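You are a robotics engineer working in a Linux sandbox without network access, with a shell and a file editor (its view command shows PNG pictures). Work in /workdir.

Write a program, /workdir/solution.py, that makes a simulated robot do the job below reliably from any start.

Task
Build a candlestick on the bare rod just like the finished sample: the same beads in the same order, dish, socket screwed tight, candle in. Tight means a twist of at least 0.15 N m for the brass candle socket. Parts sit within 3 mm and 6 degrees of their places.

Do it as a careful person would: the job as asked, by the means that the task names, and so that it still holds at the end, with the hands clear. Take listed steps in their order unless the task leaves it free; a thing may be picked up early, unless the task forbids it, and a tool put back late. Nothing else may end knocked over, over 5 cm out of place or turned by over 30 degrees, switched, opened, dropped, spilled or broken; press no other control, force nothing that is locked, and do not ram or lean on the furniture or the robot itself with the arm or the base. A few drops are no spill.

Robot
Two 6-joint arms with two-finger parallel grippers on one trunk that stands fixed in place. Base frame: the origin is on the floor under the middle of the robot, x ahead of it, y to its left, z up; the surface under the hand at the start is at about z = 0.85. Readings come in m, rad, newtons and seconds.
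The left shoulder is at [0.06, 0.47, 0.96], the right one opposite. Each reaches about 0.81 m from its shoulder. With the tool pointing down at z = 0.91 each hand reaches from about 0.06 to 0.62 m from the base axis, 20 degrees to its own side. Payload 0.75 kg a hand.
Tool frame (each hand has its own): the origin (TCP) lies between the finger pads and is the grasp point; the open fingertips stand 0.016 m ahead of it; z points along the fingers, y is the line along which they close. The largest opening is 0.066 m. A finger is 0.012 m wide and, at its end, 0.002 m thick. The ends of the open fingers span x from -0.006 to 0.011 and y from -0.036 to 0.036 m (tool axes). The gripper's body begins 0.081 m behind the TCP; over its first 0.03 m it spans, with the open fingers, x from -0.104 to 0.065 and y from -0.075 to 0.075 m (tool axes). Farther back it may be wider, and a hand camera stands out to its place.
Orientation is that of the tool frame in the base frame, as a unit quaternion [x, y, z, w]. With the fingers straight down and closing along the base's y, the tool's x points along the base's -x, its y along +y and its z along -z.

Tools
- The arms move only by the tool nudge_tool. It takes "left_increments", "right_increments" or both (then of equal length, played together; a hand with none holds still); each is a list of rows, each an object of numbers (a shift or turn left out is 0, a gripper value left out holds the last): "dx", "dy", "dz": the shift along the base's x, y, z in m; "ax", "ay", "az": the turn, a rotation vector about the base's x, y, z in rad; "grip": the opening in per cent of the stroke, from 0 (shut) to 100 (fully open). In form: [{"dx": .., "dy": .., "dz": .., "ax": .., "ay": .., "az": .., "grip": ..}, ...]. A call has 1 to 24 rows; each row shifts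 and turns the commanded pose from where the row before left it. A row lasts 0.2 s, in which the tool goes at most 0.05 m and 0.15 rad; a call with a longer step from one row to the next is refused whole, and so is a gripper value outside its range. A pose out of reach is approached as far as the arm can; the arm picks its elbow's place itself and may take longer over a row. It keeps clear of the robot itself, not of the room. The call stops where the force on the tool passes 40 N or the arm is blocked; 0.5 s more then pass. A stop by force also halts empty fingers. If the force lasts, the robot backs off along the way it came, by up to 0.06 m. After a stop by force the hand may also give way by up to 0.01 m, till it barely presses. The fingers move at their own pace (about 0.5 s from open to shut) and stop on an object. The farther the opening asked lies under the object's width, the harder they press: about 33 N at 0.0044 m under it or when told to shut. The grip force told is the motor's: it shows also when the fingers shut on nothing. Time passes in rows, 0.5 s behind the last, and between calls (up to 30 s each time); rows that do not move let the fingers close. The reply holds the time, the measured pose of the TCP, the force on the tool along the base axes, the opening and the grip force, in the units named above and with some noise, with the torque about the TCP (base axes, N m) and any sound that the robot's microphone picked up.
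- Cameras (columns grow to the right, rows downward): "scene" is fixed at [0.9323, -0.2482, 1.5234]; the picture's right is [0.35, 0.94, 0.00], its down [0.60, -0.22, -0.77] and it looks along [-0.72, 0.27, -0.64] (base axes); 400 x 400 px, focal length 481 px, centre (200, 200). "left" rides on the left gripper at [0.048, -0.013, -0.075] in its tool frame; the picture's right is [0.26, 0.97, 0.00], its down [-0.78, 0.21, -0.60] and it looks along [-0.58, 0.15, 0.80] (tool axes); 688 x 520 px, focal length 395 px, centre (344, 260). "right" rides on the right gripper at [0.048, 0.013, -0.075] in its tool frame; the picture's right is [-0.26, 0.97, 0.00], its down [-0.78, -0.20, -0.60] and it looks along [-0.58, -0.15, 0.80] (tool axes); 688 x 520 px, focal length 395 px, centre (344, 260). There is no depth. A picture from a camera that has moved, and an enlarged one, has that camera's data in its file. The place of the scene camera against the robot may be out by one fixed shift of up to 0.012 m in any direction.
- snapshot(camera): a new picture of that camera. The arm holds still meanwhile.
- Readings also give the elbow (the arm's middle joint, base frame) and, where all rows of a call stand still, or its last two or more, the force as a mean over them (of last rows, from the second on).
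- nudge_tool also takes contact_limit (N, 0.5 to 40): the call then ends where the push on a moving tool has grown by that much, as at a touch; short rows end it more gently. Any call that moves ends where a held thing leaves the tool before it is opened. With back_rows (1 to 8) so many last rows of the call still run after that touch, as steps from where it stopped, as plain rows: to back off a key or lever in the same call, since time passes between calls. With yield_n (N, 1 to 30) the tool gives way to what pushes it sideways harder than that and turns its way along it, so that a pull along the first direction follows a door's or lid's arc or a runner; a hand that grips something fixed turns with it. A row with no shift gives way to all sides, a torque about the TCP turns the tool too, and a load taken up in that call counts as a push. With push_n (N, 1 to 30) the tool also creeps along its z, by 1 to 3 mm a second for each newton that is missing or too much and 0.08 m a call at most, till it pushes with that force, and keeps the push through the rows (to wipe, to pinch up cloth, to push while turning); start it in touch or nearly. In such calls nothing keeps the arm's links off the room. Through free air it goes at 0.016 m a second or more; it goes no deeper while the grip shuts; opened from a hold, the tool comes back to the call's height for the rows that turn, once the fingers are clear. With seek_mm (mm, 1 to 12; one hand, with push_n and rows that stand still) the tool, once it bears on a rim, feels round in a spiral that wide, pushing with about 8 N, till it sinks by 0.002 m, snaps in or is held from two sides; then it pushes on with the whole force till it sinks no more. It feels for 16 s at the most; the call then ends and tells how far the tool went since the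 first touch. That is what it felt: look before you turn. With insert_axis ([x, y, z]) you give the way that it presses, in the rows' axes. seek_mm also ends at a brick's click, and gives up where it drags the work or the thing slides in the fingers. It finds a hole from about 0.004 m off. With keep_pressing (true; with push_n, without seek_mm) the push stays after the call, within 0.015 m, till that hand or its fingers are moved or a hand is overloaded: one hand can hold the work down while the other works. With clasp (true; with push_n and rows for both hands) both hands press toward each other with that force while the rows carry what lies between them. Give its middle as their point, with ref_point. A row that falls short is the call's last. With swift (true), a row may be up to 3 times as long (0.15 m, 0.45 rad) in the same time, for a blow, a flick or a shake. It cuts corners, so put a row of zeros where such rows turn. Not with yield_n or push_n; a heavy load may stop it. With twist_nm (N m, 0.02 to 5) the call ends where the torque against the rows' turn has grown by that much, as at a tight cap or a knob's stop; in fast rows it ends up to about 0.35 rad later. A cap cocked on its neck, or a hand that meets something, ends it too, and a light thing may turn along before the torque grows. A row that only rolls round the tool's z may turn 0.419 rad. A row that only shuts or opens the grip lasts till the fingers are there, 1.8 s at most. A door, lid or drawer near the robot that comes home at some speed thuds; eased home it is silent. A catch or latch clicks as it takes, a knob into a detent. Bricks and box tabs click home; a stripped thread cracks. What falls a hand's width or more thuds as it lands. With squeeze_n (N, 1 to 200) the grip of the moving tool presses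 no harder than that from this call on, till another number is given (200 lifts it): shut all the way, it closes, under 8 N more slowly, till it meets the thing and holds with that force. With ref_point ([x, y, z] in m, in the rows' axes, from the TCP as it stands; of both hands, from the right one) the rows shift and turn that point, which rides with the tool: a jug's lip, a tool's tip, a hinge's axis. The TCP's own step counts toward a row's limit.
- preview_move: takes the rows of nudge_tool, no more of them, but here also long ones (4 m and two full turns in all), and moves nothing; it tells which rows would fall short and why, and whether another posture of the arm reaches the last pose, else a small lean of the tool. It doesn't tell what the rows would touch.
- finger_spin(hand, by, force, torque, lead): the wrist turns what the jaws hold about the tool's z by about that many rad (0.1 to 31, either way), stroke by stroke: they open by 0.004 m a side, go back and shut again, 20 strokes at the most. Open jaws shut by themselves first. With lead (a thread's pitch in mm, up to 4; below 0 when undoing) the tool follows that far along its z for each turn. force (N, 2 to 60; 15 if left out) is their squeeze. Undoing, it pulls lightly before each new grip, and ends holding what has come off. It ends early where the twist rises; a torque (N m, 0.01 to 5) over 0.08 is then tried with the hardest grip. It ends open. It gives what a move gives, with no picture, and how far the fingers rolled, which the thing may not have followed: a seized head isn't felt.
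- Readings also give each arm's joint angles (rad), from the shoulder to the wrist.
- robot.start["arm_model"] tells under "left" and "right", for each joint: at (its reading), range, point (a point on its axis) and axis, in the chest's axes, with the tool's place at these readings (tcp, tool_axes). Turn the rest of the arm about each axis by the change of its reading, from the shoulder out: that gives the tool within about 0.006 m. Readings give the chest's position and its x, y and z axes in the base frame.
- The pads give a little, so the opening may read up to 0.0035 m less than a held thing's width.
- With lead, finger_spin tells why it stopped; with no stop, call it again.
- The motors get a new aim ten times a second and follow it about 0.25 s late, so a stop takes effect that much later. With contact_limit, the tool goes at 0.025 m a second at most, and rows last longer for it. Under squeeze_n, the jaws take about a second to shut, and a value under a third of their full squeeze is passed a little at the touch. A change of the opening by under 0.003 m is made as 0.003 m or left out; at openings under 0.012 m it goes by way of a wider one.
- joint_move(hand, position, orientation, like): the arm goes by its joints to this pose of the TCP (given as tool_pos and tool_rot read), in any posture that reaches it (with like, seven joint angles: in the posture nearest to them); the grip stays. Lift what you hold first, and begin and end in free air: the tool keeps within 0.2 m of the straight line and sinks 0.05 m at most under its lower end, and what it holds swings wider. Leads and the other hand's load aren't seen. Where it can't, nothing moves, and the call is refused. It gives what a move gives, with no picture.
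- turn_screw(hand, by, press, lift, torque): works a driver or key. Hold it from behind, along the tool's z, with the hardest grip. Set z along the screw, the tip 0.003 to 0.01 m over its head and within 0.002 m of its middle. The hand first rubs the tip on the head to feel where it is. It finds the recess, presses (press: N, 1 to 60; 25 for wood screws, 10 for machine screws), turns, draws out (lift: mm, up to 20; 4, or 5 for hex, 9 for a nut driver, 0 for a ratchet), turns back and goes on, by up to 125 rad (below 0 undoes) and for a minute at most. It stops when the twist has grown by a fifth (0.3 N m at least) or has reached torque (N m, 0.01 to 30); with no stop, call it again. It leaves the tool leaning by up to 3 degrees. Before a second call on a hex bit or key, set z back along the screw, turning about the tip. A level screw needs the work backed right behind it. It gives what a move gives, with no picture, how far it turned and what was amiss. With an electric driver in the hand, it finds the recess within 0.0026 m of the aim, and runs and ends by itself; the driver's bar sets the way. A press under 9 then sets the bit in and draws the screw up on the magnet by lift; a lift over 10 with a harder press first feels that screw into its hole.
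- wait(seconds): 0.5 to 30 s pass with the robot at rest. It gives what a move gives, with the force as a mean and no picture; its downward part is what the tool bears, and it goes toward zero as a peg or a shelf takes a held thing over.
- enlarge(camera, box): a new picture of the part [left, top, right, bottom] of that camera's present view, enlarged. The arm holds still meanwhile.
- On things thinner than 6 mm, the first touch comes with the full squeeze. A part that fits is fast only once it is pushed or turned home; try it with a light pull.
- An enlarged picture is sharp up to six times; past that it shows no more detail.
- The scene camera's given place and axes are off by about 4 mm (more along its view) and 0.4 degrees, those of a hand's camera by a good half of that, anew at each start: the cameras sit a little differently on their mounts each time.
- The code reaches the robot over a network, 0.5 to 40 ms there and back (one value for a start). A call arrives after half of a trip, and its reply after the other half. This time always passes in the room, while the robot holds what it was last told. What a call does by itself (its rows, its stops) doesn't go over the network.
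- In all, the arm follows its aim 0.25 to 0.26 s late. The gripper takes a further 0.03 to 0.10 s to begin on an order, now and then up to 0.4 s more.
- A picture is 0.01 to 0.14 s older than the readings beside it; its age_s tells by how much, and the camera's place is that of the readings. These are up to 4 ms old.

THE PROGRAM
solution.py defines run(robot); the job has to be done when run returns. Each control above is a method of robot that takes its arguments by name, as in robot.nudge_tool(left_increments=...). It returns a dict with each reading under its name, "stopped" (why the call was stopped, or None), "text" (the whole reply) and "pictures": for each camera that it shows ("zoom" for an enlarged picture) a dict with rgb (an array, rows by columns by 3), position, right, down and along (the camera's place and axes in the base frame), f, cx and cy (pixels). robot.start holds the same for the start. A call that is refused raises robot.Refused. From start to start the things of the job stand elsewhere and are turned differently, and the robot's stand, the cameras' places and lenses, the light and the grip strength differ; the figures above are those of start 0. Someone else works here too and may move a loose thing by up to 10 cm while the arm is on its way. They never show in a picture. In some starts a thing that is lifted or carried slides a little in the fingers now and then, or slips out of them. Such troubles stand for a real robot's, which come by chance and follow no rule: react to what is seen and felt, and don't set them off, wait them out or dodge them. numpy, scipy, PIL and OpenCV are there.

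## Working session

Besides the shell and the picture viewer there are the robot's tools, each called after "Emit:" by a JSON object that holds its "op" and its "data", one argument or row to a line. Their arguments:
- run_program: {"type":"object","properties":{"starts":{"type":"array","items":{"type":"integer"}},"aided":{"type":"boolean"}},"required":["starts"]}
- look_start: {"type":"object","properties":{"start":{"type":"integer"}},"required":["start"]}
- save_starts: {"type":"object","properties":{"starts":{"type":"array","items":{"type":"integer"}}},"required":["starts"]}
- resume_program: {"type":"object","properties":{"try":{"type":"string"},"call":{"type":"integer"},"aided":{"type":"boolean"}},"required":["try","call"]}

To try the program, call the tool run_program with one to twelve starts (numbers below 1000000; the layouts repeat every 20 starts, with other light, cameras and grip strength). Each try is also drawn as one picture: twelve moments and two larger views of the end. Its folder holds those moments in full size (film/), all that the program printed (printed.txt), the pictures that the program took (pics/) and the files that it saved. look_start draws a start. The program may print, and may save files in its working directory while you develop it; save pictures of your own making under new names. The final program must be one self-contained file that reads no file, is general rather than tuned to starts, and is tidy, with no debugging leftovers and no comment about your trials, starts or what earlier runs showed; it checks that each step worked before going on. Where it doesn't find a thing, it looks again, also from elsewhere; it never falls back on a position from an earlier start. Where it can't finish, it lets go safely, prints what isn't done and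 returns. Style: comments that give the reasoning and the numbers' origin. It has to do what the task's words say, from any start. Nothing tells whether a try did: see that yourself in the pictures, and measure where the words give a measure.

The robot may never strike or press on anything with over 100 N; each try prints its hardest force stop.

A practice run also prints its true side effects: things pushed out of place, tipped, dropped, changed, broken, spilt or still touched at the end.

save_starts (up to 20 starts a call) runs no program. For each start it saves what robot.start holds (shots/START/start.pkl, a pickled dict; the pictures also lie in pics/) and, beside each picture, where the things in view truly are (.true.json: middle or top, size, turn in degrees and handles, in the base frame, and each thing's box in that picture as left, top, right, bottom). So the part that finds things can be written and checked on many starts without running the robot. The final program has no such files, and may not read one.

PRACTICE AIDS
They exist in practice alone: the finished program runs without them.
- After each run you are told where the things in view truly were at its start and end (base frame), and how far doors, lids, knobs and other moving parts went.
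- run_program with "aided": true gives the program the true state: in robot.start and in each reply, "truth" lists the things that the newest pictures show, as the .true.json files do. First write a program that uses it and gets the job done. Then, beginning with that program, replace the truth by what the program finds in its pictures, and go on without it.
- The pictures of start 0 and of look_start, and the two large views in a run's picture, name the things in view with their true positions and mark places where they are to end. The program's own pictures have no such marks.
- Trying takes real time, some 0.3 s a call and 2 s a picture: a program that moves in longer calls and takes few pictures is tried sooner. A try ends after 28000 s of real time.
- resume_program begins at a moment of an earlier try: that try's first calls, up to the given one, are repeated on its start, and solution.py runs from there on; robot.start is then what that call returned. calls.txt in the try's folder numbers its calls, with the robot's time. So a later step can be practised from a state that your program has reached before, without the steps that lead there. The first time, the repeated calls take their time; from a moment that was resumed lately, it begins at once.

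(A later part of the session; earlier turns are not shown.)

```bash
cd /workdir; sed -n 300,530p src/p6_job.py
```

```text
        return max(ways, key=lambda way: way[0])

    def free_places(self, kind, upright):
        """Where a part could be put down: between the places at which things have stood, central ones first."""
        shape = SHAPES[kind]
        places = grid(np.arange(0.2, 0.6, 0.025), np.arange(-0.4, 0.4, 0.025), [TABLE + 0.005])
        places = places[[cv2.pointPolygonTest(self.room.ground, tuple(place[:2]), True) > 0.005 for place in places]]
        room_needed = 0.025 + (shape.radius if upright else np.hypot(*shape.profile.T).max())
        places = places[gap_to(places[:, None], self.room.obstacles(without=self.room.things.get(kind))) > room_needed]
        return [Thing(kind, np.r_[x, y, shape.rest(axis)], axis)
                for x, y, _ in sorted(places, key=lambda place: abs(place[1]) + 0.5 * place[0])
                for axis in ([UP] if upright else toppled_axes(shape)[:12:2])]

    def relay(self, kind):
        """Puts a part where an arm that reaches the candlestick can take it; a bead is stood up as well."""
        thing = self.room.things.pop(kind)
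        at_rod = {(arm, grip): self.at_rod(arm, kind, grip)[0] for arm in self.arms for grip in GRIPS + TOPPLED_GRIPS}
        options = []
        for place in self.free_places(kind, thing.upright() or kind in BEADS):
            second = self.best_carry(place, lambda *way: at_rod[way])[0]
            if second > -np.inf:
                first = self.best_carry(thing, lambda arm, grip: self.at_table(arm, place, grip)[0])
                options += [(first[0] + second, place, first)] if first[0] > -np.inf else []
            if len(options) == 12:
                break
        if not options:         # it may be something else that looks like it, so the search goes on elsewhere
            self.room.missed += [thing, thing]
            raise Setback("no hand can bring the %s to the rod" % name_of(kind))
        self.room.things[kind] = thing
        _, place, (_, arm, grip, pose) = max(options, key=lambda option: option[0])
        log("relay", kind, place.centre * 1e3)  #DEV
        self.pick_up(arm, kind, grip, pose)
        self.set_down(arm, place, self.at_table(arm, place, grip)[1])
        self.locate(kind)       # it may have rocked or rolled

    # --- picking up and setting down

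    def reach_to(self, arm, pose, near):
        """Moves straight to a pose, and makes sure that nothing has held the hand back."""
        arm.straight(*place_and_axes(pose), step=0.008)
        arm.settle(*place_and_axes(pose), near=near, height=near)
        if np.linalg.norm(arm.p - pose[:3]) > near + 0.003:
            raise Setback("something is in the hand's way")

    def pick_up(self, arm, kind, grip, planned):
        thing, shape = self.room.things[kind], SHAPES[kind]
        self.go(arm, moved(planned, back=0.05))
        view = arm.look()
        fits = self.room.observe(view, LOOSE)
        log("pick", kind, arm.name, "yaw %.2f tilt %.2f" % tuple(planned[3:]), thing.centre * 1e3, kind in fits and ((fits[kind].centre - thing.centre) * 1e3, round(fits[kind].merit, 2)), len(fits), "miss", np.median(MISS[arm.name]).round(2))  #DEV
        if kind not in fits:
            self.room.missed.append(self.room.things.pop(kind))
        if thing.unsure and (kind not in fits or fits[kind].merit < 0.8):
            self.room.find_part(view, kind, fallen=True)
        if self.room.things.get(kind) is not thing:
            raise Setback("it isn't where it was")
        if self.room.check() > 0.008 or self.room.things.get(kind) is not thing:
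            raise Setback("things have been moved")
        arm.grip(jaw_width(shape))
        goal = min(grasps(arm, thing, grip), key=lambda pose: np.abs(pose - planned)[3:].sum())
        for back, near in ((0.03, 0.002), (0.006, 0.0015), (0, 0.001)):
            self.reach_to(arm, moved(goal, back=back), near)
        arm.grip(0, squeeze_n=15)
        arm.rest()
        log("   width %.1f" % (arm.width * 1e3), "of %.1f" % (shape.radius * 2e3), (arm.p - goal[:3]) * 1e3)  #DEV
        del self.room.things[kind]
        if not holds(arm, shape):
            raise Setback("the fingers missed it")
        arm.load = Thing(kind, arm.R.T @ (thing.centre - arm.p) * [1, 0, 1], tool_axes(0, grip).T @ UP)
        arm.straight(arm.p + 0.04 * UP, step=0.01)

    def fetch(self, kind):
        """Takes a part from the table; returns the arm that holds it."""
        for _ in range(3):
            thing = self.room.things[kind]
            merit, arm, grip, pose = self.best_carry(thing, lambda arm, grip: self.at_rod(arm, kind, grip)[0])
            if merit > -np.inf and (thing.upright() or kind not in BEADS):  # a toppled bead hides its hole
                self.pick_up(arm, kind, grip, pose)
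                return arm
            self.relay(kind)
        raise Setback("it is out of reach")

    def set_down(self, arm, place, pose):
        self.go(arm, moved(pose, up=0.04))
        if place.kind in ("candle", "socket"):  # tall parts have to come down straight
            with contextlib.suppress(Setback):
                self.see_load(arm)
        axis = place.axis * np.sign(place.axis @ arm.R @ arm.load.axis)
        for gap in (0.015, 0.004):
            self.carry(arm, place.centre + gap * UP, axis, near=0.002)
        arm.sink(arm.p[2] - self.carrying(arm, place.centre, axis)[0][2] + 0.001)
        x, y, _ = arm.p + arm.R @ arm.load.centre
        self.room.things[place.kind] = Thing(place.kind, (x, y, place.centre[2]), place.axis)
        self.let_go(arm, back=0.05)

    def put_away(self, arm):
        """Sets the load down wherever there is most room for it."""
        grip = arm.grip_tilt()
        places = self.free_places(arm.load.kind, upright=-0.5 < grip < 0.85)
        options = [(*self.at_table(arm, place, grip), place) for place in places]
        merit, pose, place = max(options, key=lambda option: option[0], default=(-np.inf, None, None))
        if merit == -np.inf:
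            raise Setback("there is no room to put it down")
        self.set_down(arm, place, pose)

    def let_go(self, arm, **retreat):
        arm.grip(jaw_width(arm.load.shape))
        arm.load = None
        arm.straight(*place_and_axes(moved(arm.pose(), **retreat)), step=0.01)

    # --- putting on the rod

    def fit_load(self, arm, view, shift=0.006, lean=0.12):
        """The held part's pose in a view. The fingers hide none of it from their own camera."""
        if view.camera is arm:
            view.free[:] = 1
        return fit_part(view, arm.load.kind, arm.p + arm.R @ arm.load.centre, arm.R @ arm.load.axis, shift, lean, shift)

    def see_load(self, arm):
        """Measures how the part sits in the fingers; returns the view and the fit."""
        view = arm.look()
        if not holds(arm, arm.load.shape):
            raise Setback("it has slipped out")
        fit = self.fit_load(arm, view)
        if fit.support < 0.7:       # it may have slid or swung farther
            fit = max(fit, self.fit_load(arm, view, 0.015, 0.4), key=lambda fit: fit.support)
        log("   load sup %.2f" % fit.support, (arm.R.T @ (fit.centre - arm.p) - arm.load.centre) * 1e3, "lean %.3f" % angle(arm.R.T @ fit.axis, arm.load.axis))  #DEV
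        if fit.support < 0.5:
            raise Setback("it can't be made out in the fingers")
        arm.load.centre, arm.load.axis = arm.R.T @ (fit.centre - arm.p), arm.R.T @ fit.axis
        return view, fit

    def aim(self, arm):
        """Measures the held part against the candlestick's top, and returns where that is for this arm.

        Each camera sees both, so its own errors drop out; one supplies the depth that the other lacks.
        """
        room, load = self.room, arm.load
        view, part = self.see_load(arm)
        view.block(arm.p + load.points() @ arm.R.T, 3)
        pairs = [(part, room.fit_top(view, room.top()))]
        top = pairs[0][1].centre if pairs[0][1].support > 0.55 else room.top()
        view = room.hide_arms(room.scene.look_at(column(*top[:2], 0.03, part.centre[2] + 0.03, FOOT_TOP)))
        part = self.fit_load(arm, view, 0.002, 0.03)
        view.block(arm.p + load.points() @ arm.R.T, 3)
        pairs.append((part, room.fit_top(view, top)))
        for a, b in pairs: log("   part sup %.2f seen %.2f" % (a.support, a.seen), "top sup %.2f seen %.2f" % (b.support, b.seen), (b.centre - room.top()) * 1e3, np.sqrt(np.diag(b.doubt))[:3] * 1e3, "d", (a.centre - b.centre) * 1e3)  #DEV
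        held = pairs[0][0].centre
        pairs = [(a, b) for a, b in pairs if min(a.support, b.support) > 0.55 and b.seen > 0.25]
        if not pairs:
            raise Lost("the candlestick isn't where it was")
        # Where it was last seen counts too, as good to 2 mm: the candle hides the socket from the hand.
        top = held - fuse([a.centre - b.centre for a, b in pairs] + [held - room.top()],
                          [(a.doubt + b.doubt)[:3, :3] for a, b in pairs] + [0.002 ** 2 * np.eye(3)])
        log("   top", (top - room.top()) * 1e3)  #DEV
        room.foot.centre[:2] = top[:2]
        return top

    def carrying(self, arm, centre, axis=UP):
        """The tool's pose at which its load has this middle and axis."""
        R = turn(np.cross(arm.R @ arm.load.axis, axis)) @ arm.R
        return centre - R @ arm.load.centre, R

    def carry(self, arm, centre, axis=UP, near=None):
        """Brings the load's middle straight to a place; returns how far it stays above."""
        p, R = self.carrying(arm, centre, axis)
        arm.straight(p, R, step=0.004)
        if near:
            arm.settle(p, R, near=near, height=near)
        if not holds(arm, arm.load.shape):
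            raise Setback("it has slipped out")
        return arm.p[2] - p[2]

    def enter(self, arm, touching, depth):
        """Lowers the load from just over the place at which it touches; tells whether it goes in.

        The joints stick and slip by a millimetre or two. A part that comes down beside its
        hole rests there lightly, and drops in as it is slid toward the middle.
        """
        for gap in (0.016, 0.007):
            self.carry(arm, touching + gap * UP)
        p, R = self.carrying(arm, touching)
        arm.line_up(p, R)
        log("   lined up", (arm.p - p) * 1e3)  #DEV
        for step in range(6):
            if step % 2:
                arm.adjust((p - arm.p) * [1, 1, 0], np.zeros(3), upright=0.1, shoulder=False)
            else:
                arm.sink(np.clip(arm.p[2] - p[2], 0, 0.02) + (0.005 if step == 0 else 0.003))
            log("   enter", step, (arm.p - p) * 1e3)  #DEV
            if arm.p[2] < p[2] - depth:
                return True
        return False

    def lower(self, arm, touching, last):
        """Takes a load that has gone in down to the depth `last`, or till it sticks; returns its depth."""
        for depth in np.linspace(0.005, last, int((last - 0.005) / 0.018) + 2)[1:]:
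            lag = self.carry(arm, touching - depth * UP)
            log("   depth %.0f lag %.1f" % (depth * 1e3, lag * 1e3), arm.force)  #DEV
            if lag > 0.008:
                break
        return depth - lag

    def mount(self, arm):
        """Puts the load on the rod, or into the socket, and lets go."""
        room, shape, kind, grip = self.room, arm.load.shape, arm.load.kind, arm.grip_tilt()
        half, gap = shape.height / 2 * UP, hover_gap(shape, grip) * UP
        merit, pose = self.at_rod(arm, kind, grip)
        if merit == -np.inf:
            self.put_away(arm)
            raise Setback("this hand doesn't reach the rod")
        self.go(arm, pose)
        # If two tries fail, the cameras err: it feels about, first along their line of sight.
        for aside in ((0, 0), (0, 0), (1, 0), (-1, 0), (0, 1), (0, -1)):
            self.carry(arm, room.top() + half + gap, near=0.003)
            touching = self.aim(arm) + half + about(2, pose[3]) @ np.r_[aside, 0] * 0.0025
            if self.enter(arm, touching, 0.0025 if kind == "socket" else 0.003):
                break
        else:
            raise Setback("it doesn't go on")
        # It would have sunk just as well if the candlestick had been taken from under it.
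        foot = room.follow_foot(room.overview(), room.foot, room.level(), room.sample)
        if flat(foot.centre - room.foot.centre) > 0.008:
            raise Lost("the candlestick has been moved")
        if kind == "socket":
            self.start_thread(arm, touching)
        elif self.lower(arm, touching, self.depth_for(kind, grip) - 0.002) < 0.005:
            raise Setback("it sticks")
        if kind == "candle":
            arm.sink(0.004)
            arm.press(7)
```

```bash
cd /workdir; cat src/p5_room.py
```

```text
# ----------------------------------------------------------------------------------------
# The room: what stands where, and the calibration of arms and cameras against it.
# ----------------------------------------------------------------------------------------

# The heights of the rod and the sample are measured in pictures, like the parts' sizes.
FOOT_TOP = TABLE + SHAPES["foot"].height
ROD_TOP = TABLE + 0.1778
ROD_RADIUS = 0.003
STACK_TOP = TABLE + 0.164       # the beads fill the rod up to here; the rest is for dish and socket
SAMPLE_TOP = TABLE + 0.262
# The socket drops 4 mm on to the rod before its thread takes; six turns of 1 mm seat it.
SOCKET_LOOSE, SOCKET_HOME = ROD_TOP - 0.004, ROD_TOP - 0.010
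CANDLE_DEPTH = 0.018            # the sample's candle stands this deep in its socket
LOOSE = BEADS + ("candle", "socket", "dish")


class Overview:
    """The fixed camera."""

    # Its errors as described: the shift against the robot (m), and the turn (rad).
    SPREAD = np.array([0.008] * 3 + [0.006] * 3)

    def __init__(self, robot):
        self.robot, self.picture = robot, robot.start["pictures"]["scene"]
        self.white = white_of(self.picture["rgb"])
        self.read = np.array(self.picture["position"]), picture_axes(self.picture)
        self.errors, self.calibrated = np.zeros(6), False

    def camera_pose(self, t, R, errors=None):
        errors = self.errors if errors is None else errors
        return t + errors[:3], turn(errors[3:]) @ R

    def look(self):
        return View(self.robot.snapshot(camera="scene")["pictures"]["scene"], self, self.read)

    def look_at(self, points):
        box = box_around(self.picture, *self.camera_pose(*self.read), points)
        return View(self.robot.enlarge(camera="scene", box=box)["pictures"]["zoom"], self, self.read)


class Thing:
    """Something that rests on the table, as last seen."""

    def __init__(self, kind, centre, axis=UP):
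        self.kind, self.shape, self.centre, self.axis = kind, SHAPES[kind], np.array(centre), axis
        # Before it is measured: it rests on the table, but the candle may stand in its block.
        self.guess = np.r_[centre[:2], self.shape.rest(axis)]
        self.doubt = [0.1, 0.1, 0.005 if kind == "candle" else 0.0001]
        self.unsure = False     # it may have fallen over, and has been seen only from afar

    def upright(self):
        return self.axis is UP

    def points(self):
        return circles(self.shape.profile, self.centre, self.axis, 16).reshape(-1, 3)

    def cylinder(self):
        points = self.points()
        radius = np.linalg.norm(points[:, :2] - self.centre[:2], axis=1).max()
        return (*self.centre[:2], radius, points[:, 2].max())


def column(x, y, radius, top, bottom=TABLE):
    """The corners of an upright cylinder."""
    return circles([(radius, bottom), (radius, top)], np.array([x, y, 0]), UP, 16).reshape(-1, 3)


def in_work_area(centres):
    """Where a hand could get at a thing: the described reach, and 0.1 m more for a tilted hand."""
    x, y = centres[..., 0], centres[..., 1]
    return (x > 0.15) & (x < 0.72) & (np.abs(y) < 0.62)


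def near(centre, radius):
    return lambda centres: np.linalg.norm(centres[..., :2] - centre[:2], axis=-1) < radius


def toppled_axes(shape):
    """Ways in which a part may lie after a fall, 30 degrees apart. Flat parts drop on a face."""
    leans = [np.pi / 2] if shape.height > shape.radius else []
    leans += [1.1, 0.65] if shape is BALL else [0.9] if shape is SHAPES["socket"] else []     # 0.9: on its cone
    return [np.r_[np.sin(lean) * np.cos(a), np.sin(lean) * np.sin(a), np.cos(lean)]
            for lean in leans for a in np.arange(12) * np.pi / 6]


def search(view, kind, allowed, count=3, axis=UP):
    """Fits of a part at the likeliest places, each with a merit from 0 to 1, the best first.

    With a calibrated camera the part has to rest on the table, which tests its size.
    """
    fits, shape = [], SHAPES[kind]
    lean = 0.004 if axis is UP else 0.25 if shape is BALL else (0.01, 0.01, 0.25)
    raised = kind == "candle" and axis is UP        # it may stand in its block
    for centre, _ in candidates(view, kind, allowed, count, axis):
        if view.camera.calibrated:
            shift = (0.02, 0.02, 0.005 if raised else 0.0015)
            fit = fit_part(view, kind, centre, axis, shift, lean, 0.003 if axis is UP else 0.006)
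        else:
            fit = fit_part(view, kind, centre, axis, 0.02, 0.04, 0.006)
        inside, outside, _ = np.ravel(match(view, kind, fit.centre[None], fit.axis))
        colour = np.clip(1.5 * inside - 0.6 * outside * (kind not in GREY), 0, 1)
        fit.merit = fit.support * min(1, fit.seen / 0.5) * colour
        if shape is BALL:               # its outline hardly tells which way up it is
            fit.merit *= 0.75 + 0.25 * fit.hole
        # Its direction is known far better than its distance, which the table's height gives.
        if not (view.camera.calibrated and raised):
            fit.centre = view.t + (fit.centre - view.t) * (centre[2] - view.t[2]) / (fit.centre[2] - view.t[2])
        if axis is UP:
            fit.axis = UP
        fits.append(fit)
    return sorted(fits, key=lambda fit: -fit.merit)


def along_axis(view, image, places, heights, offsets):
    """An image's values over places on the table (places x heights), averaged over offsets to the side."""
    places = np.atleast_2d(places) * [1, 1, 0]
    side = np.cross(UP, unit((view.t - places) * [1, 1, 0]))
    return np.mean([pick(image, view.project((places + offset * side)[:, None] + heights[:, None] * UP))
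                    for offset in offsets], axis=0)


def rod_likeness(view, places, heights, beside):
    """How much each place looks like having a thin brass rod over it."""
    left, middle, right = (along_axis(view, view.like("rod"), places, heights, (d - 0.001, d, d + 0.001))
                           for d in (-beside, 0, beside))
    return np.clip(middle - np.maximum(left, right), 0, 1).mean(axis=1)


def fit_rod(view, xy, bottom):
    """Fits the rod's bare part, from a height up; the fit's centre is the tip."""
    length = (ROD_TOP - bottom) / MM
    shape = Shape([(3, 0), (3, length - 1.2), (1.9, length)])
    tip = np.r_[xy[:2], ROD_TOP]
    shifts = np.arange(-0.008, 0.008, 0.0003)
    places = tip + shifts[:, None] * unit(np.cross(UP, tip - view.t))
    likeness = rod_likeness(view, places, np.linspace(bottom, ROD_TOP, 20), 0.0045)
    tip = places[np.argmax(np.convolve(likeness, np.ones(7), "same") * np.exp(-(shifts / 0.012) ** 2) - np.abs(shifts))]

    def edges_at(centre, axis, reach):
        points, normals, sorts = model_edges(view, shape, centre - shape.height / 2 * axis, axis, inner=False)
        real = (centre - points) @ axis < shape.height - 0.0005     # its lower end is no edge
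        return points[real], normals[real], sorts[real]

    return fit_edges(view, "rod", edges_at, tip, UP, [0.0015] * 3 + [0.006] * 3, 0.0022 * view.f / view.depth(tip))


def likely_feet(view, level, allowed):
    """Places where a grey disc lies under beads that reach up to `level`, and a bare rod above."""
    places = grid(np.arange(0.15, 0.72, 0.004), np.arange(-0.62, 0.62, 0.004), [(TABLE + FOOT_TOP) / 2])
    places = places[allowed(places)]
    heights = np.linspace(FOOT_TOP + 0.005, ROD_TOP - 0.02, 14)
    beaded, bare = heights[heights < level], heights[heights > level + 0.01]
    coloured = np.max([view.like(kind) for kind in BEADS if kind != "black"], axis=0)
    scores = np.zeros(len(places))
    for i in np.array_split(np.arange(len(places)), 4):
        if len(beaded):
            scores[i] += along_axis(view, coloured, places[i], beaded, (-0.012, 0, 0.012)).sum(axis=1)
        if len(bare):
            scores[i] += rod_likeness(view, places[i], bare, 0.009) * len(bare)
    best = np.argsort(-scores)[:1500]
    inside, _, contrast = match(view, "foot", places[best], blur=3)
    return peaks(places[best], scores[best] / len(heights) * inside * contrast, 0.03, 0.03, 3)


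def read_beads(view, foot):
    """The beads on a candlestick from the bottom up, or None where they don't add up.

    Each colour is sought along the axis as the camera sees it. There is one loose bead of
    each colour, so the colours that show most clearly are taken till the rod is full.
    """
    slope = (view.t[2] - TABLE - 0.1) / flat(view.t - foot)
    # Seen from above, a bead's front covers the axis lower down than the bead sits.
    heights = np.arange(FOOT_TOP - 0.012 * slope, STACK_TOP - 0.028 * slope, 0.0005)
    found = []
    for kind in BEADS:
        like = along_axis(view, view.like(kind), foot, heights, (-0.008, -0.004, 0.004, 0.008))[0]
        like = np.convolve(like, np.ones(13) / 13, "same")          # over 6 mm, half the thinnest bead
        found.append((like.max(), heights[like > 0.9 * like.max()].mean() if like.max() else 0, kind))
    order, level = [], FOOT_TOP
    for clearness, height, kind in sorted(found, reverse=True):
        if clearness > 0.2 and level < STACK_TOP - 0.004:
            order.append((height, kind))
            level += SHAPES[kind].height
    return [kind for _, kind in sorted(order)] if abs(level - STACK_TOP) < 0.004 else None


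class Sighting:
    """The direction in which a camera saw a thing's middle."""

    def __init__(self, view, thing, fit):
        self.camera, self.read, self.thing = view.camera, view.read, thing
        local = (fit.centre - view.t) @ view.R
        self.bearing = local[:2] / local[2]
        # An outline gives its middle to a third of a pixel, and its model is good to 0.15 mm.
        self.doubt = np.hypot(0.3 / view.f, 0.00015 / local[2]) / (fit.support * fit.seen)


def calibrate(cameras, sightings):
    """Finds the errors of arms and cameras, and the things' places, that suit all sightings.

    Gauss-Newton steps, in which sightings that miss count ever less: they are mistakes, or
    the thing has been moved.
    """
    things = list(dict.fromkeys(s.thing for s in sightings))
    first = np.cumsum([0] + [len(camera.errors) for camera in cameras])
    spread = np.concatenate([camera.SPREAD for camera in cameras] + [thing.doubt for thing in things])
    for width in (100, 25, 8, 3, 2, 2):
        known = np.concatenate([camera.errors for camera in cameras] + [thing.centre - thing.guess for thing in things])
        normal, pull = np.diag(spread ** -2.0), -known / spread ** 2
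        for camera, column in zip(cameras, first):
            own = [s for s in sightings if s.camera is camera]
            if not own:
                continue
            read = [np.array(part) for part in zip(*(s.read for s in own))]
            centres, bearings, doubts = map(np.array, zip(*((s.thing.centre, s.bearing, [s.doubt]) for s in own)))

            def misses(change, shift):
                t, R = camera.camera_pose(*read, camera.errors + change)
                local = np.einsum("ni,nij->nj", centres + shift - t, R)
                return (local[:, :2] / local[:, 2:] - bearings) / doubts

            miss, slopes = misses(0, 0), np.zeros((len(own), 2, len(spread)))
            for i, change in enumerate(np.eye(len(camera.errors)) * 1e-5):
                slopes[:, :, column + i] = (misses(change, 0) - miss) / 1e-5
            places = first[-1] + 3 * np.array([things.index(s.thing) for s in own])
            for i, shift in enumerate(np.eye(3) * 1e-5):
                slopes[np.arange(len(own)), :, places + i] = (misses(0, shift) - miss) / 1e-5
            weighted = slopes / (1 + np.sum(miss ** 2, axis=1) / width ** 2)[:, None, None]
            normal += weighted.reshape(-1, len(spread)).T @ slopes.reshape(-1, len(spread))
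            pull -= weighted.reshape(-1, len(spread)).T @ miss.ravel()
            if width == 2: log_misses(camera, own, miss)  #DEV
        step = np.linalg.solve(normal, pull)
        for camera, change in zip(cameras, np.split(step, first[1:])):
            camera.errors = camera.errors + change
        for thing, shift in zip(things, step[first[-1]:].reshape(-1, 3)):
            thing.centre = thing.centre + shift


class Room:
    """What is known of the table, kept up to date from every picture."""

    def __init__(self, robot):
        self.arms = left, right = [Arm(robot, name) for name in HANDS]
        left.other, right.other = right, left
        self.scene = Overview(robot)
        self.things = {}        # the loose parts on the table and the block, by kind
        self.cups = []
        self.missed = []        # what a hand came for and didn't find
        self.foot = self.sample = None
        self.built = []         # the kinds on the rod, from the bottom up
        self.socket_level = SOCKET_LOOSE    # the height of the socket's bottom on the rod
        self.steadier = None    # the arm that holds the foot down
        self.ground = None      # the outline of the places at which things were found
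        self.sightings = []

    # --- what stands in the way

    def level(self):
        """The height on which the next bead comes to rest."""
        return FOOT_TOP + sum(SHAPES[kind].height for kind in self.built if kind in BEADS)

    def seat(self, kind):
        """Where the middle of the next part comes to rest."""
        bottom = {"socket": self.socket_level, "candle": self.top()[2] - CANDLE_DEPTH}.get(kind, self.level())
        return np.r_[self.foot.centre[:2], bottom + SHAPES[kind].height / 2]

    def top(self):
        """Where the next part goes on: the rod's tip, or the socket's mouth."""
        height = self.socket_level + SHAPES["socket"].height if "socket" in self.built else ROD_TOP
        return np.r_[self.foot.centre[:2], height]

    def fit_top(self, view, guess):
        if "socket" in self.built:
            half = SHAPES["socket"].height / 2 * UP
            fit = fit_part(view, "socket", guess - half, UP, (0.004, 0.004, 0.002), 0.006, 0.005)
            fit.centre = fit.centre + half
            return fit
        return fit_rod(view, guess, max(ROD_TOP - 0.04, self.level() + 0.005))

    def candlestick(self):
        """The work so far, as cylinders."""
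        if self.foot is None:
            return []
        x, y = self.foot.centre[:2]
        parts = [self.foot.cylinder(), (x, y, ROD_RADIUS, ROD_TOP), (x, y, 0.025, self.level())]
        tops = {"dish": self.level() + 0.009, "socket": ROD_TOP + 0.032, "candle": SAMPLE_TOP}
        return parts + [(x, y, SHAPES[kind].radius, top) for kind, top in tops.items() if kind in self.built]

    def the_sample(self):
        if self.sample is None:
            return []
        x, y = self.sample.centre[:2]
        return [self.sample.cylinder(), (x, y, 0.028, ROD_TOP), (x, y, 0.014, SAMPLE_TOP)]

    def obstacles(self, without=None):
        others = [thing.cylinder() for thing in [*self.things.values(), *self.cups] if thing is not without]
        others += self.the_sample() + (skyline(self.steadier) if self.steadier else [])
        return others + ([] if without is self.foot else self.candlestick())

    def hide_arms(self, view):
        for arm in self.arms:
            for body in arm.bodies():
                view.block(body, view.f * (0.0015 if arm.calibrated else 0.006))
        view.keep()
        return view

    def hide_known(self, view, kind, centre=None):
        """Leaves free only what can be this kind: what other things show is theirs.

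        Where the part's place is known, things behind it can't hide it.
        """
        view.clear()
        bodies = [thing.points() for thing in [*self.things.values(), *self.cups] if thing.kind != kind]
        bodies += [column(*cylinder) for cylinder in self.the_sample() + self.candlestick()]
        for body in bodies:
            if centre is None or flat(body.mean(axis=0) - view.t) < flat(centre - view.t):
                view.block(body)
        return view

    # --- finding things

    def overview(self):
        return self.hide_arms(self.scene.look())

    def close_up(self, view, centre, radius, height):
        """The fixed camera's view enlarged about a place; a hand's view is near enough as it is."""
        if view.camera is not self.scene:
            view.clear()
            return view
        around = column(*centre[:2], radius + 0.022, centre[2] + 0.55 * height, centre[2] - 0.55 * height)
        return self.hide_arms(self.scene.look_at(around))

    def find_foot(self, view, level, other=None, area=in_work_area):
        """The foot whose beads reach up to `level`, leaving out the other foot, or None."""
        def allowed(places):
            return area(places) & (True if other is None else ~near(other.centre, 0.09)(places))

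        view.clear()
        for centre, _ in likely_feet(view, level, allowed):
            close = self.close_up(view, centre, 0.057, SHAPES["foot"].height)
            close.block(column(*centre[:2], 0.02 if level > FOOT_TOP else ROD_RADIUS, ROD_TOP, FOOT_TOP))
            fits = search(close, "foot", near(centre, 0.035), 2)
            if fits: log("  find foot", fits[0].centre * 1e3, "merit %.2f" % fits[0].merit)  #DEV
            if fits and fits[0].merit > 0.3:
                return Thing("foot", fits[0].centre)
        return None

    def find_part(self, view, kind, fallen=False):
        """Tries the likeliest places of a view in close-ups; tells whether the part is found."""
        def allowed(places):        # where a hand has twice found nothing, the fixed camera is misled
            errors = sum(near(thing.centre, 0.03)(places) for thing in self.missed if thing.kind == kind)
            return in_work_area(places) & ((errors < 2) | (view.camera is not self.scene))

        self.things.pop(kind, None)
        shape, best, least = SHAPES[kind], None, 0.35 if view.camera is self.scene else 0.5
        axes = toppled_axes(shape) if fallen else []
        self.hide_known(view, kind)
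        places = [place for axis in [UP] + axes[:6] for place in candidates(view, kind, allowed, 3, axis)]
        for centre, _ in places and peaks(*map(np.array, zip(*places)), 1.5 * shape.radius, 0, 3):
            close = self.close_up(view, centre, 0.05 if axes else 1.1 * shape.radius, shape.height)
            self.hide_known(close, kind, centre)
            for axis in [UP] + axes:
                for fit in search(close, kind, near(centre, 0.05 if axes else 0.02), 1, axis):
                    log("  find", kind, fit.centre * 1e3, fit.axis * 100, "merit %.2f" % fit.merit)  #DEV
                    # Among so many toppled poses some suit by chance, so they have to suit better.
                    merit = fit.merit if axis is UP else 1.5 * fit.merit - 0.55
                    if merit > least and allowed(fit.centre):
                        best, least = (close, fit), merit
                if axis is UP and least > 0.85:
                    break
            if least > 0.8:
                break
        if best:
            self.record(kind, *best)
            self.things[kind].unsure = bool(axes) and view.camera is self.scene
        return bool(best)

    def find_cups(self, view):
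        self.cups = []
        self.hide_known(view, "cup")
        for _ in range(6):
            for centre, score in candidates(view, "cup", lambda centres: centres[:, 0] > 0.3, 1):
                if score > 0.3:
                    self.cups.append(Thing("cup", centre))
                    view.block(self.cups[-1].points(), 2)

    def record(self, kind, view, fit):
        """Notes a sighting. A thing has been moved if it lies 3 mm and half a degree off that line of sight."""
        thing = self.things.get(kind)
        if thing and view.camera.calibrated:
            way = thing.centre - view.t
            if np.linalg.norm(np.cross(way, unit(fit.centre - view.t))) > 0.003 + 0.009 * np.linalg.norm(way):
                thing = None
        if thing is None:
            thing = self.things[kind] = Thing(kind, fit.centre, fit.axis)
        if not thing.upright():
            thing.centre, thing.axis = fit.centre, fit.axis
        elif fit.support > 0.6 and fit.seen > 0.55:
            self.sightings.append(Sighting(view, thing, fit))

    def survey(self):
        """Finds whatever isn't yet measured well, the things with the plainest colours first."""
        view, measured = self.overview(), {sighting.thing for sighting in self.sightings}
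        self.find_cups(view)
        for kind in LOOSE:
            if self.things.get(kind) not in measured:
                self.find_part(view, kind)
        for centre, _ in candidates(self.hide_known(view, "block"), "block", in_work_area, 1):
            self.things["block"] = Thing("block", centre)
        found = [*self.things.values(), self.foot, self.sample]
        self.ground = cv2.convexHull(np.float32([thing.centre[:2] for thing in found]))

    def follow_foot(self, view, foot, level, other):
        """A candlestick's foot: the same, unless the view shows that it has been moved."""
        view.clear()
        view.block(column(*foot.centre[:2], 0.025, ROD_TOP, FOOT_TOP))
        fit = fit_part(view, "foot", foot.centre, UP, (0.004, 0.004, 0.001), 0.002, 0.006)
        if fit.support < 0.85 or flat(fit.centre - foot.centre) > 0.002: log("  stands seen %.2f sup %.2f" % (fit.seen, fit.support), (fit.centre - foot.centre) * 1e3)  #DEV
        if fit.seen < 0.3 or (fit.support > 0.75 and flat(fit.centre - foot.centre) < 0.003):
            return foot
        found = self.find_foot(view, level, other, near(foot.centre, 0.13))      # it goes 0.1 m at most
        return found if found and flat(found.centre - foot.centre) > 0.003 else foot

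    def check(self):
        """Finds anew what has left its place; returns how far the farthest thing has gone."""
        view, before = self.overview(), (self.sample, self.foot)
        self.sample = self.follow_foot(view, self.sample, STACK_TOP, self.foot)
        self.foot = self.follow_foot(view, self.foot, self.level(), self.sample)
        moves = [flat(now.centre - then.centre) for now, then in zip((self.sample, self.foot), before)]
        for kind, thing in list(self.things.items()):
            if kind in LOOSE:
                self.hide_known(view, kind, thing.centre)
                fit = fit_part(view, kind, thing.centre, thing.axis, 0.001, 0.002, 0.005)
                inside = match(view, kind, thing.centre[None], thing.axis)[0][0]
                if inside < 0.35 and fit.seen > 0.3: log("  check", kind, "seen %.2f sup %.2f inside %.2f" % (fit.seen, fit.support, inside), (fit.centre - thing.centre) * 1e3)  #DEV
                if fit.seen > 0.6 and inside < 0.35:
                    found = self.find_part(view, kind, fallen=not thing.upright())
                    moves.append(flat(self.things[kind].centre - thing.centre) if found else np.inf)
        return max(moves)

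    def shows_seated(self, view, kind):
        """Whether a view shows this part in its place on the candlestick."""
        shape, seat = SHAPES[kind], self.seat(kind)
        view = self.close_up(view, seat, shape.radius, shape.height)
        fit = fit_part(view, kind, seat, UP, 0.003, 0.02, 0.004)
        inside, miss = match(view, kind, fit.centre[None], fit.axis)[0][0], fit.centre - seat
        log("   seated sup %.2f seen %.2f inside %.2f" % (fit.support, fit.seen, inside), miss * 1e3, "lean %.3f" % angle(fit.axis, UP))  #DEV
        return fit.seen > 0.5 and fit.support > 0.5 and inside > 0.35 and abs(miss[2]) < 0.003 and flat(miss) < 0.006

    # --- looking with the hands

    def observe(self, view, kinds):
        """Looks for known things in a hand's view, and improves the calibration by them.

        An arm that isn't calibrated yet may see them 60 mm off their places.
        """
        fits, rough = {}, not view.camera.calibrated
        for kind in kinds:
            thing = self.things.get(kind)
            if thing and view.shows(thing.centre, -60 * rough):
                if not rough:
                    self.hide_known(view, kind, thing.centre)
                for fit in search(view, kind, near(thing.centre, 0.06 if rough else 0.015), 1, thing.axis):
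                    if fit.merit > 0.55:
                        self.record(kind, view, fit)
                        fits[kind] = fit
        calibrate([*self.arms, self.scene], self.sightings)
        for arm in self.arms:
            arm.set_read(*arm.read)
        return fits
```

```bash
cd /workdir; cat src/p4_plan.py; cat src/p7_run.py; cat dev/final.sh dev/mk.sh dev/sum.sh; ls runs | tail -20
```

```text
# ----------------------------------------------------------------------------------------
# Keeping clear: the room is a list of upright cylinders (x, y, radius, top), the hand a
# cloud of points, the arm's links a row of balls. A pose is (x, y, z, yaw, tilt).
# ----------------------------------------------------------------------------------------

LINK_RADIUS = 0.045


def hand_points(width):
    """Points over the gripper's surface, some 12 mm apart (tool frame), by its described sizes."""
    points = [grid(np.linspace(-0.036, 0.036, 6), np.linspace(-0.075, 0.075, 11), (-0.081, -0.11)),     # rail
              grid((-0.104, -0.084, -0.064), (-0.025, 0, 0.025), (-0.081, -0.11, -0.14)),               # block
              grid((0.042, 0.065), (-0.025, 0, 0.025), (-0.068, -0.095))]                               # camera
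    for body in finger_bodies(width)[::2]:
        for s in (0, 0.15, 0.3, 0.5, 0.75, 1, 1.25):
            corners = body[:4] + s * (body[4:] - body[:4])
            points += [corners, (corners[:2] + corners[2:]) / 2]
    for body in finger_bodies(width)[1::2]:
        points.append(body[4:])
    return np.vstack(points)


def cloud_of(arm, width=None):
    """The hand's points with those of its load."""
    points = hand_points(arm.width if width is None else width)
    return points if arm.load is None else np.vstack([points, arm.load.points()])


def gap_to(points, cylinders):
    """Distance from each set of points (n x m x 3) to the nearest cylinder."""
    if not len(cylinders):
        return np.full(len(points), 1.0)
    x, y, radius, top = np.array(cylinders, np.float32).T
    points = points.astype(np.float32)[..., None]
    beside = np.hypot(points[..., 0, :] - x, points[..., 1, :] - y) - radius
    above = points[..., 2, :] - top
    gap = np.hypot(np.maximum(beside, 0), np.maximum(above, 0)) + np.minimum(np.maximum(beside, above), 0)
    return gap.min(axis=(1, 2))


def reach_margin(arm, poses):
    """How much reach each pose leaves (m; below 0 there is none), a joint's last 0.1 rad as 0.01 m."""
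    poses = np.atleast_2d(poses)
    q, stretch = arm.joints_for(poses[:, :3], tool_axes(poses[:, 3], poses[:, 4]))
    room = np.minimum(q - arm.limits[:, 0], arm.limits[:, 1] - q)[:, [0, 1, 3, 4, 5]].min(axis=1)
    # The wrist must not come near straight, where its two rolls whirl round.
    return np.min([stretch, 0.1 * room + 0.002, 0.1 * (q[:, 4] - 0.3)], axis=0)


def link_balls(arm, q):
    """The middles of the balls that cover forearm and wrist, for each set of joint angles."""
    elbow, wrist, tcp = (point[:, None] for point in arm.chain(q)[:3])
    s = np.linspace(0, 1, 7)[:, None]
    return np.concatenate([elbow + s * (wrist - elbow), wrist + s[1:3] * 1.2 * (tcp - wrist)], axis=1)


def clearance(arm, poses, cloud, cylinders):
    """The least distance from hand, load and arm to the things on the table, for each pose."""
    poses = np.atleast_2d(poses)
    R = tool_axes(poses[:, 3], poses[:, 4])
    return np.minimum(gap_to(poses[:, None, :3] + cloud @ np.swapaxes(R, 1, 2), cylinders),
                      gap_to(link_balls(arm, arm.joints_for(poses[:, :3], R)[0]), cylinders) - LINK_RADIUS)


def skyline(arm):
    """The upper side of an arm with a tilted hand, as cylinders for the other arm to keep clear of."""
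    points = hand_points(arm.width)
    return ([(x, y, 0.008, z) for x, y, z in arm.p + points[points[:, 0] < -0.03] @ arm.R.T]
            + [(x, y, LINK_RADIUS, z + LINK_RADIUS) for x, y, z in link_balls(arm, arm.q[None])[0]])


def between(corners, step):
    """Poses along the legs between corners, the first left out; a radian counts as 0.25 m."""
    poses = []
    for a, b in zip(corners[:-1], corners[1:]):
        n = int(max(np.linalg.norm((b - a)[:3]), 0.25 * np.linalg.norm((b - a)[3:])) / step) + 1
        poses.append(a + np.arange(1, n + 1)[:, None] / n * (b - a))
    return np.vstack(poses)


def find_way(arm, start, goal, cloud, cylinders, floor):
    """The corners of a way that rises to `floor`, crosses and comes down, clear of all things; or None."""
    ends = np.array([start, goal])
    end_gaps = clearance(arm, ends, cloud, cylinders)
    end_reach = reach_margin(arm, ends).min()
    random = np.random.default_rng(0)

    def room_on(corners):
        poses = between(corners, 0.012)
        if reach_margin(arm, poses).min() < min(0.008, end_reach - 0.002):
            return 0
        # An end may lie near a thing; from there the room only has to grow with the distance.
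        away = np.linalg.norm(poses[:, None, :3] - ends[:, :3], axis=2)
        funnel = (end_gaps - 0.002 + 0.2 * np.maximum(away - 0.012, 0)).min(axis=1)
        gaps = clearance(arm, poses, cloud, cylinders)
        return gaps[gaps < funnel].min(initial=1)

    def length(way):
        return np.linalg.norm(np.diff(way, axis=0) * [1, 1, 1, 0.1, 0.1], axis=1).sum() + 0.02 * len(way)

    def roomiest(ways):
        """The shortest with 25 mm of room, which covers what the arm trails and sags; 8 mm at least."""
        best, most = None, 0.008
        for way in sorted(ways, key=length):
            room = room_on(way)
            if room > most:
                best, most = way, room + 0.001
            if room > 0.025:
                break
        return best

    def raised(pose, z, back=0.0):
        return np.r_[pose[:2] + back * unit((arm.shoulder - pose[:3])[:2]), max(z, pose[2]), pose[3:]]

    def way_up(end):
        if end[2] >= floor:
            return [end]
        ways = [[end, raised(end, floor, back)] for back in (0, 0.04, 0.08)]
        for _ in range(150):
            aside = end + random.normal(size=5) * [0.04, 0.04, 0, 0.2, 0.1] + random.uniform(0, 0.06) * np.eye(5)[2]
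            ways.append([end, aside, raised(aside, floor, random.choice([0, 0.05]))])
        return roomiest(ways)

    if np.linalg.norm(goal[:3] - start[:3]) < 0.08 and room_on(ends) > 0.025:
        return [start, goal]
    up, down = way_up(start), way_up(goal)
    if up is None or down is None:
        return None
    a, b = up[-1], down[-1]
    ways = [[a, b]] + [[a, raised(a, z, back), raised(b, z, back), b]
                       for z in floor + np.arange(4) * 0.04 for back in (0, 0.06)]
    for _ in range(200):
        via = raised((a + b) / 2 + random.normal(size=5) * [0.09, 0.12, 0.06, 0.4, 0.15], floor)
        ways += [[a, via, b], [a, raised(a, via[2], 0.04), via, raised(b, via[2], 0.04), b]]
    over = roomiest(ways)
    return over and up[:-1] + over + down[-2::-1]


def travel(arm, way):
    """Goes along a way at 0.12 m/s, slower into each corner so that the lagging arm doesn't cut it."""
    poses = []
    for a, b in zip(way[:-1], way[1:]):
        leg = between([a, b], 0.024)
        last = leg[-2] if len(leg) > 1 else a
        if np.abs(b - a).max() > 1e-6:
            poses += [leg[:-1], last + np.array([[0.55], [0.87], [1]]) * (b - last)]
    if poses:
        poses = np.vstack(poses)
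        arm.through(poses[:, :3], tool_axes(poses[:, 3], poses[:, 4]))




def run(robot):
    job = Job(robot)
    try:
        job.build()
    except Exception as reason:         # whatever has gone wrong, the hands have to come clear
        import traceback; log(traceback.format_exc())  #DEV
        print("Stopped: %s. Not done: %s." % (reason, ", ".join(map(name_of, job.to_do))))
        job.clear_hands()
    job.wind_up()
    if job.twist and job.twist >= TIGHT:
        print("The socket is tight: at least %.3f N m." % job.twist)
    elif job.twist:
        print("Not confirmed: the socket is as tight as the fingers can turn it; only %.3f N m are sure." % job.twist)
#!/bin/bash
cd /workdir; python3 - <<'P'
import glob,re
parts=[''.join(l for l in open(f) if '#DEV' not in l).strip('\n') for f in sorted(glob.glob('src/p*.py'))]
text=parts[0]
for p in parts[1:]: text+=('\n\n' if text.endswith('"""') else '\n\n\n')+p
open('solution.py','w').write(text+'\n')
P
python3 -m py_compile solution.py; wc solution.py
#!/bin/bash
cd /workdir; cat src/p*.py dev/log.py dev/rec.py "$@" > solution.py; python3 -m py_compile solution.py
#!/bin/bash
for d in /workdir/runs/$1_*; do echo -n "== $(basename $d): "; grep -E "SETBACK|DONE|^real|Error|^<run_path>.*GiveUp|relay|no way|^screw|SCREWED" $d/log.txt | sed -E 's/DONE ([a-z]{2})[a-z]* .*/\1/; s/SETBACK put_on/SB/' | tr '\n' ';' | cut -c1-1100; echo; grep -E "Stopped|Not conf|EXC" $d/printed.txt; done
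028_start13
028_start16
028_start7
028_start9
029_start18
029_start22
029_start25
029_start3
029_start4
029_start6
030_start1040
030_start10949
030_start2141
030_start3242
030_start4343
030_start5444
030_start6545
030_start7646
030_start8747
030_start9848
```

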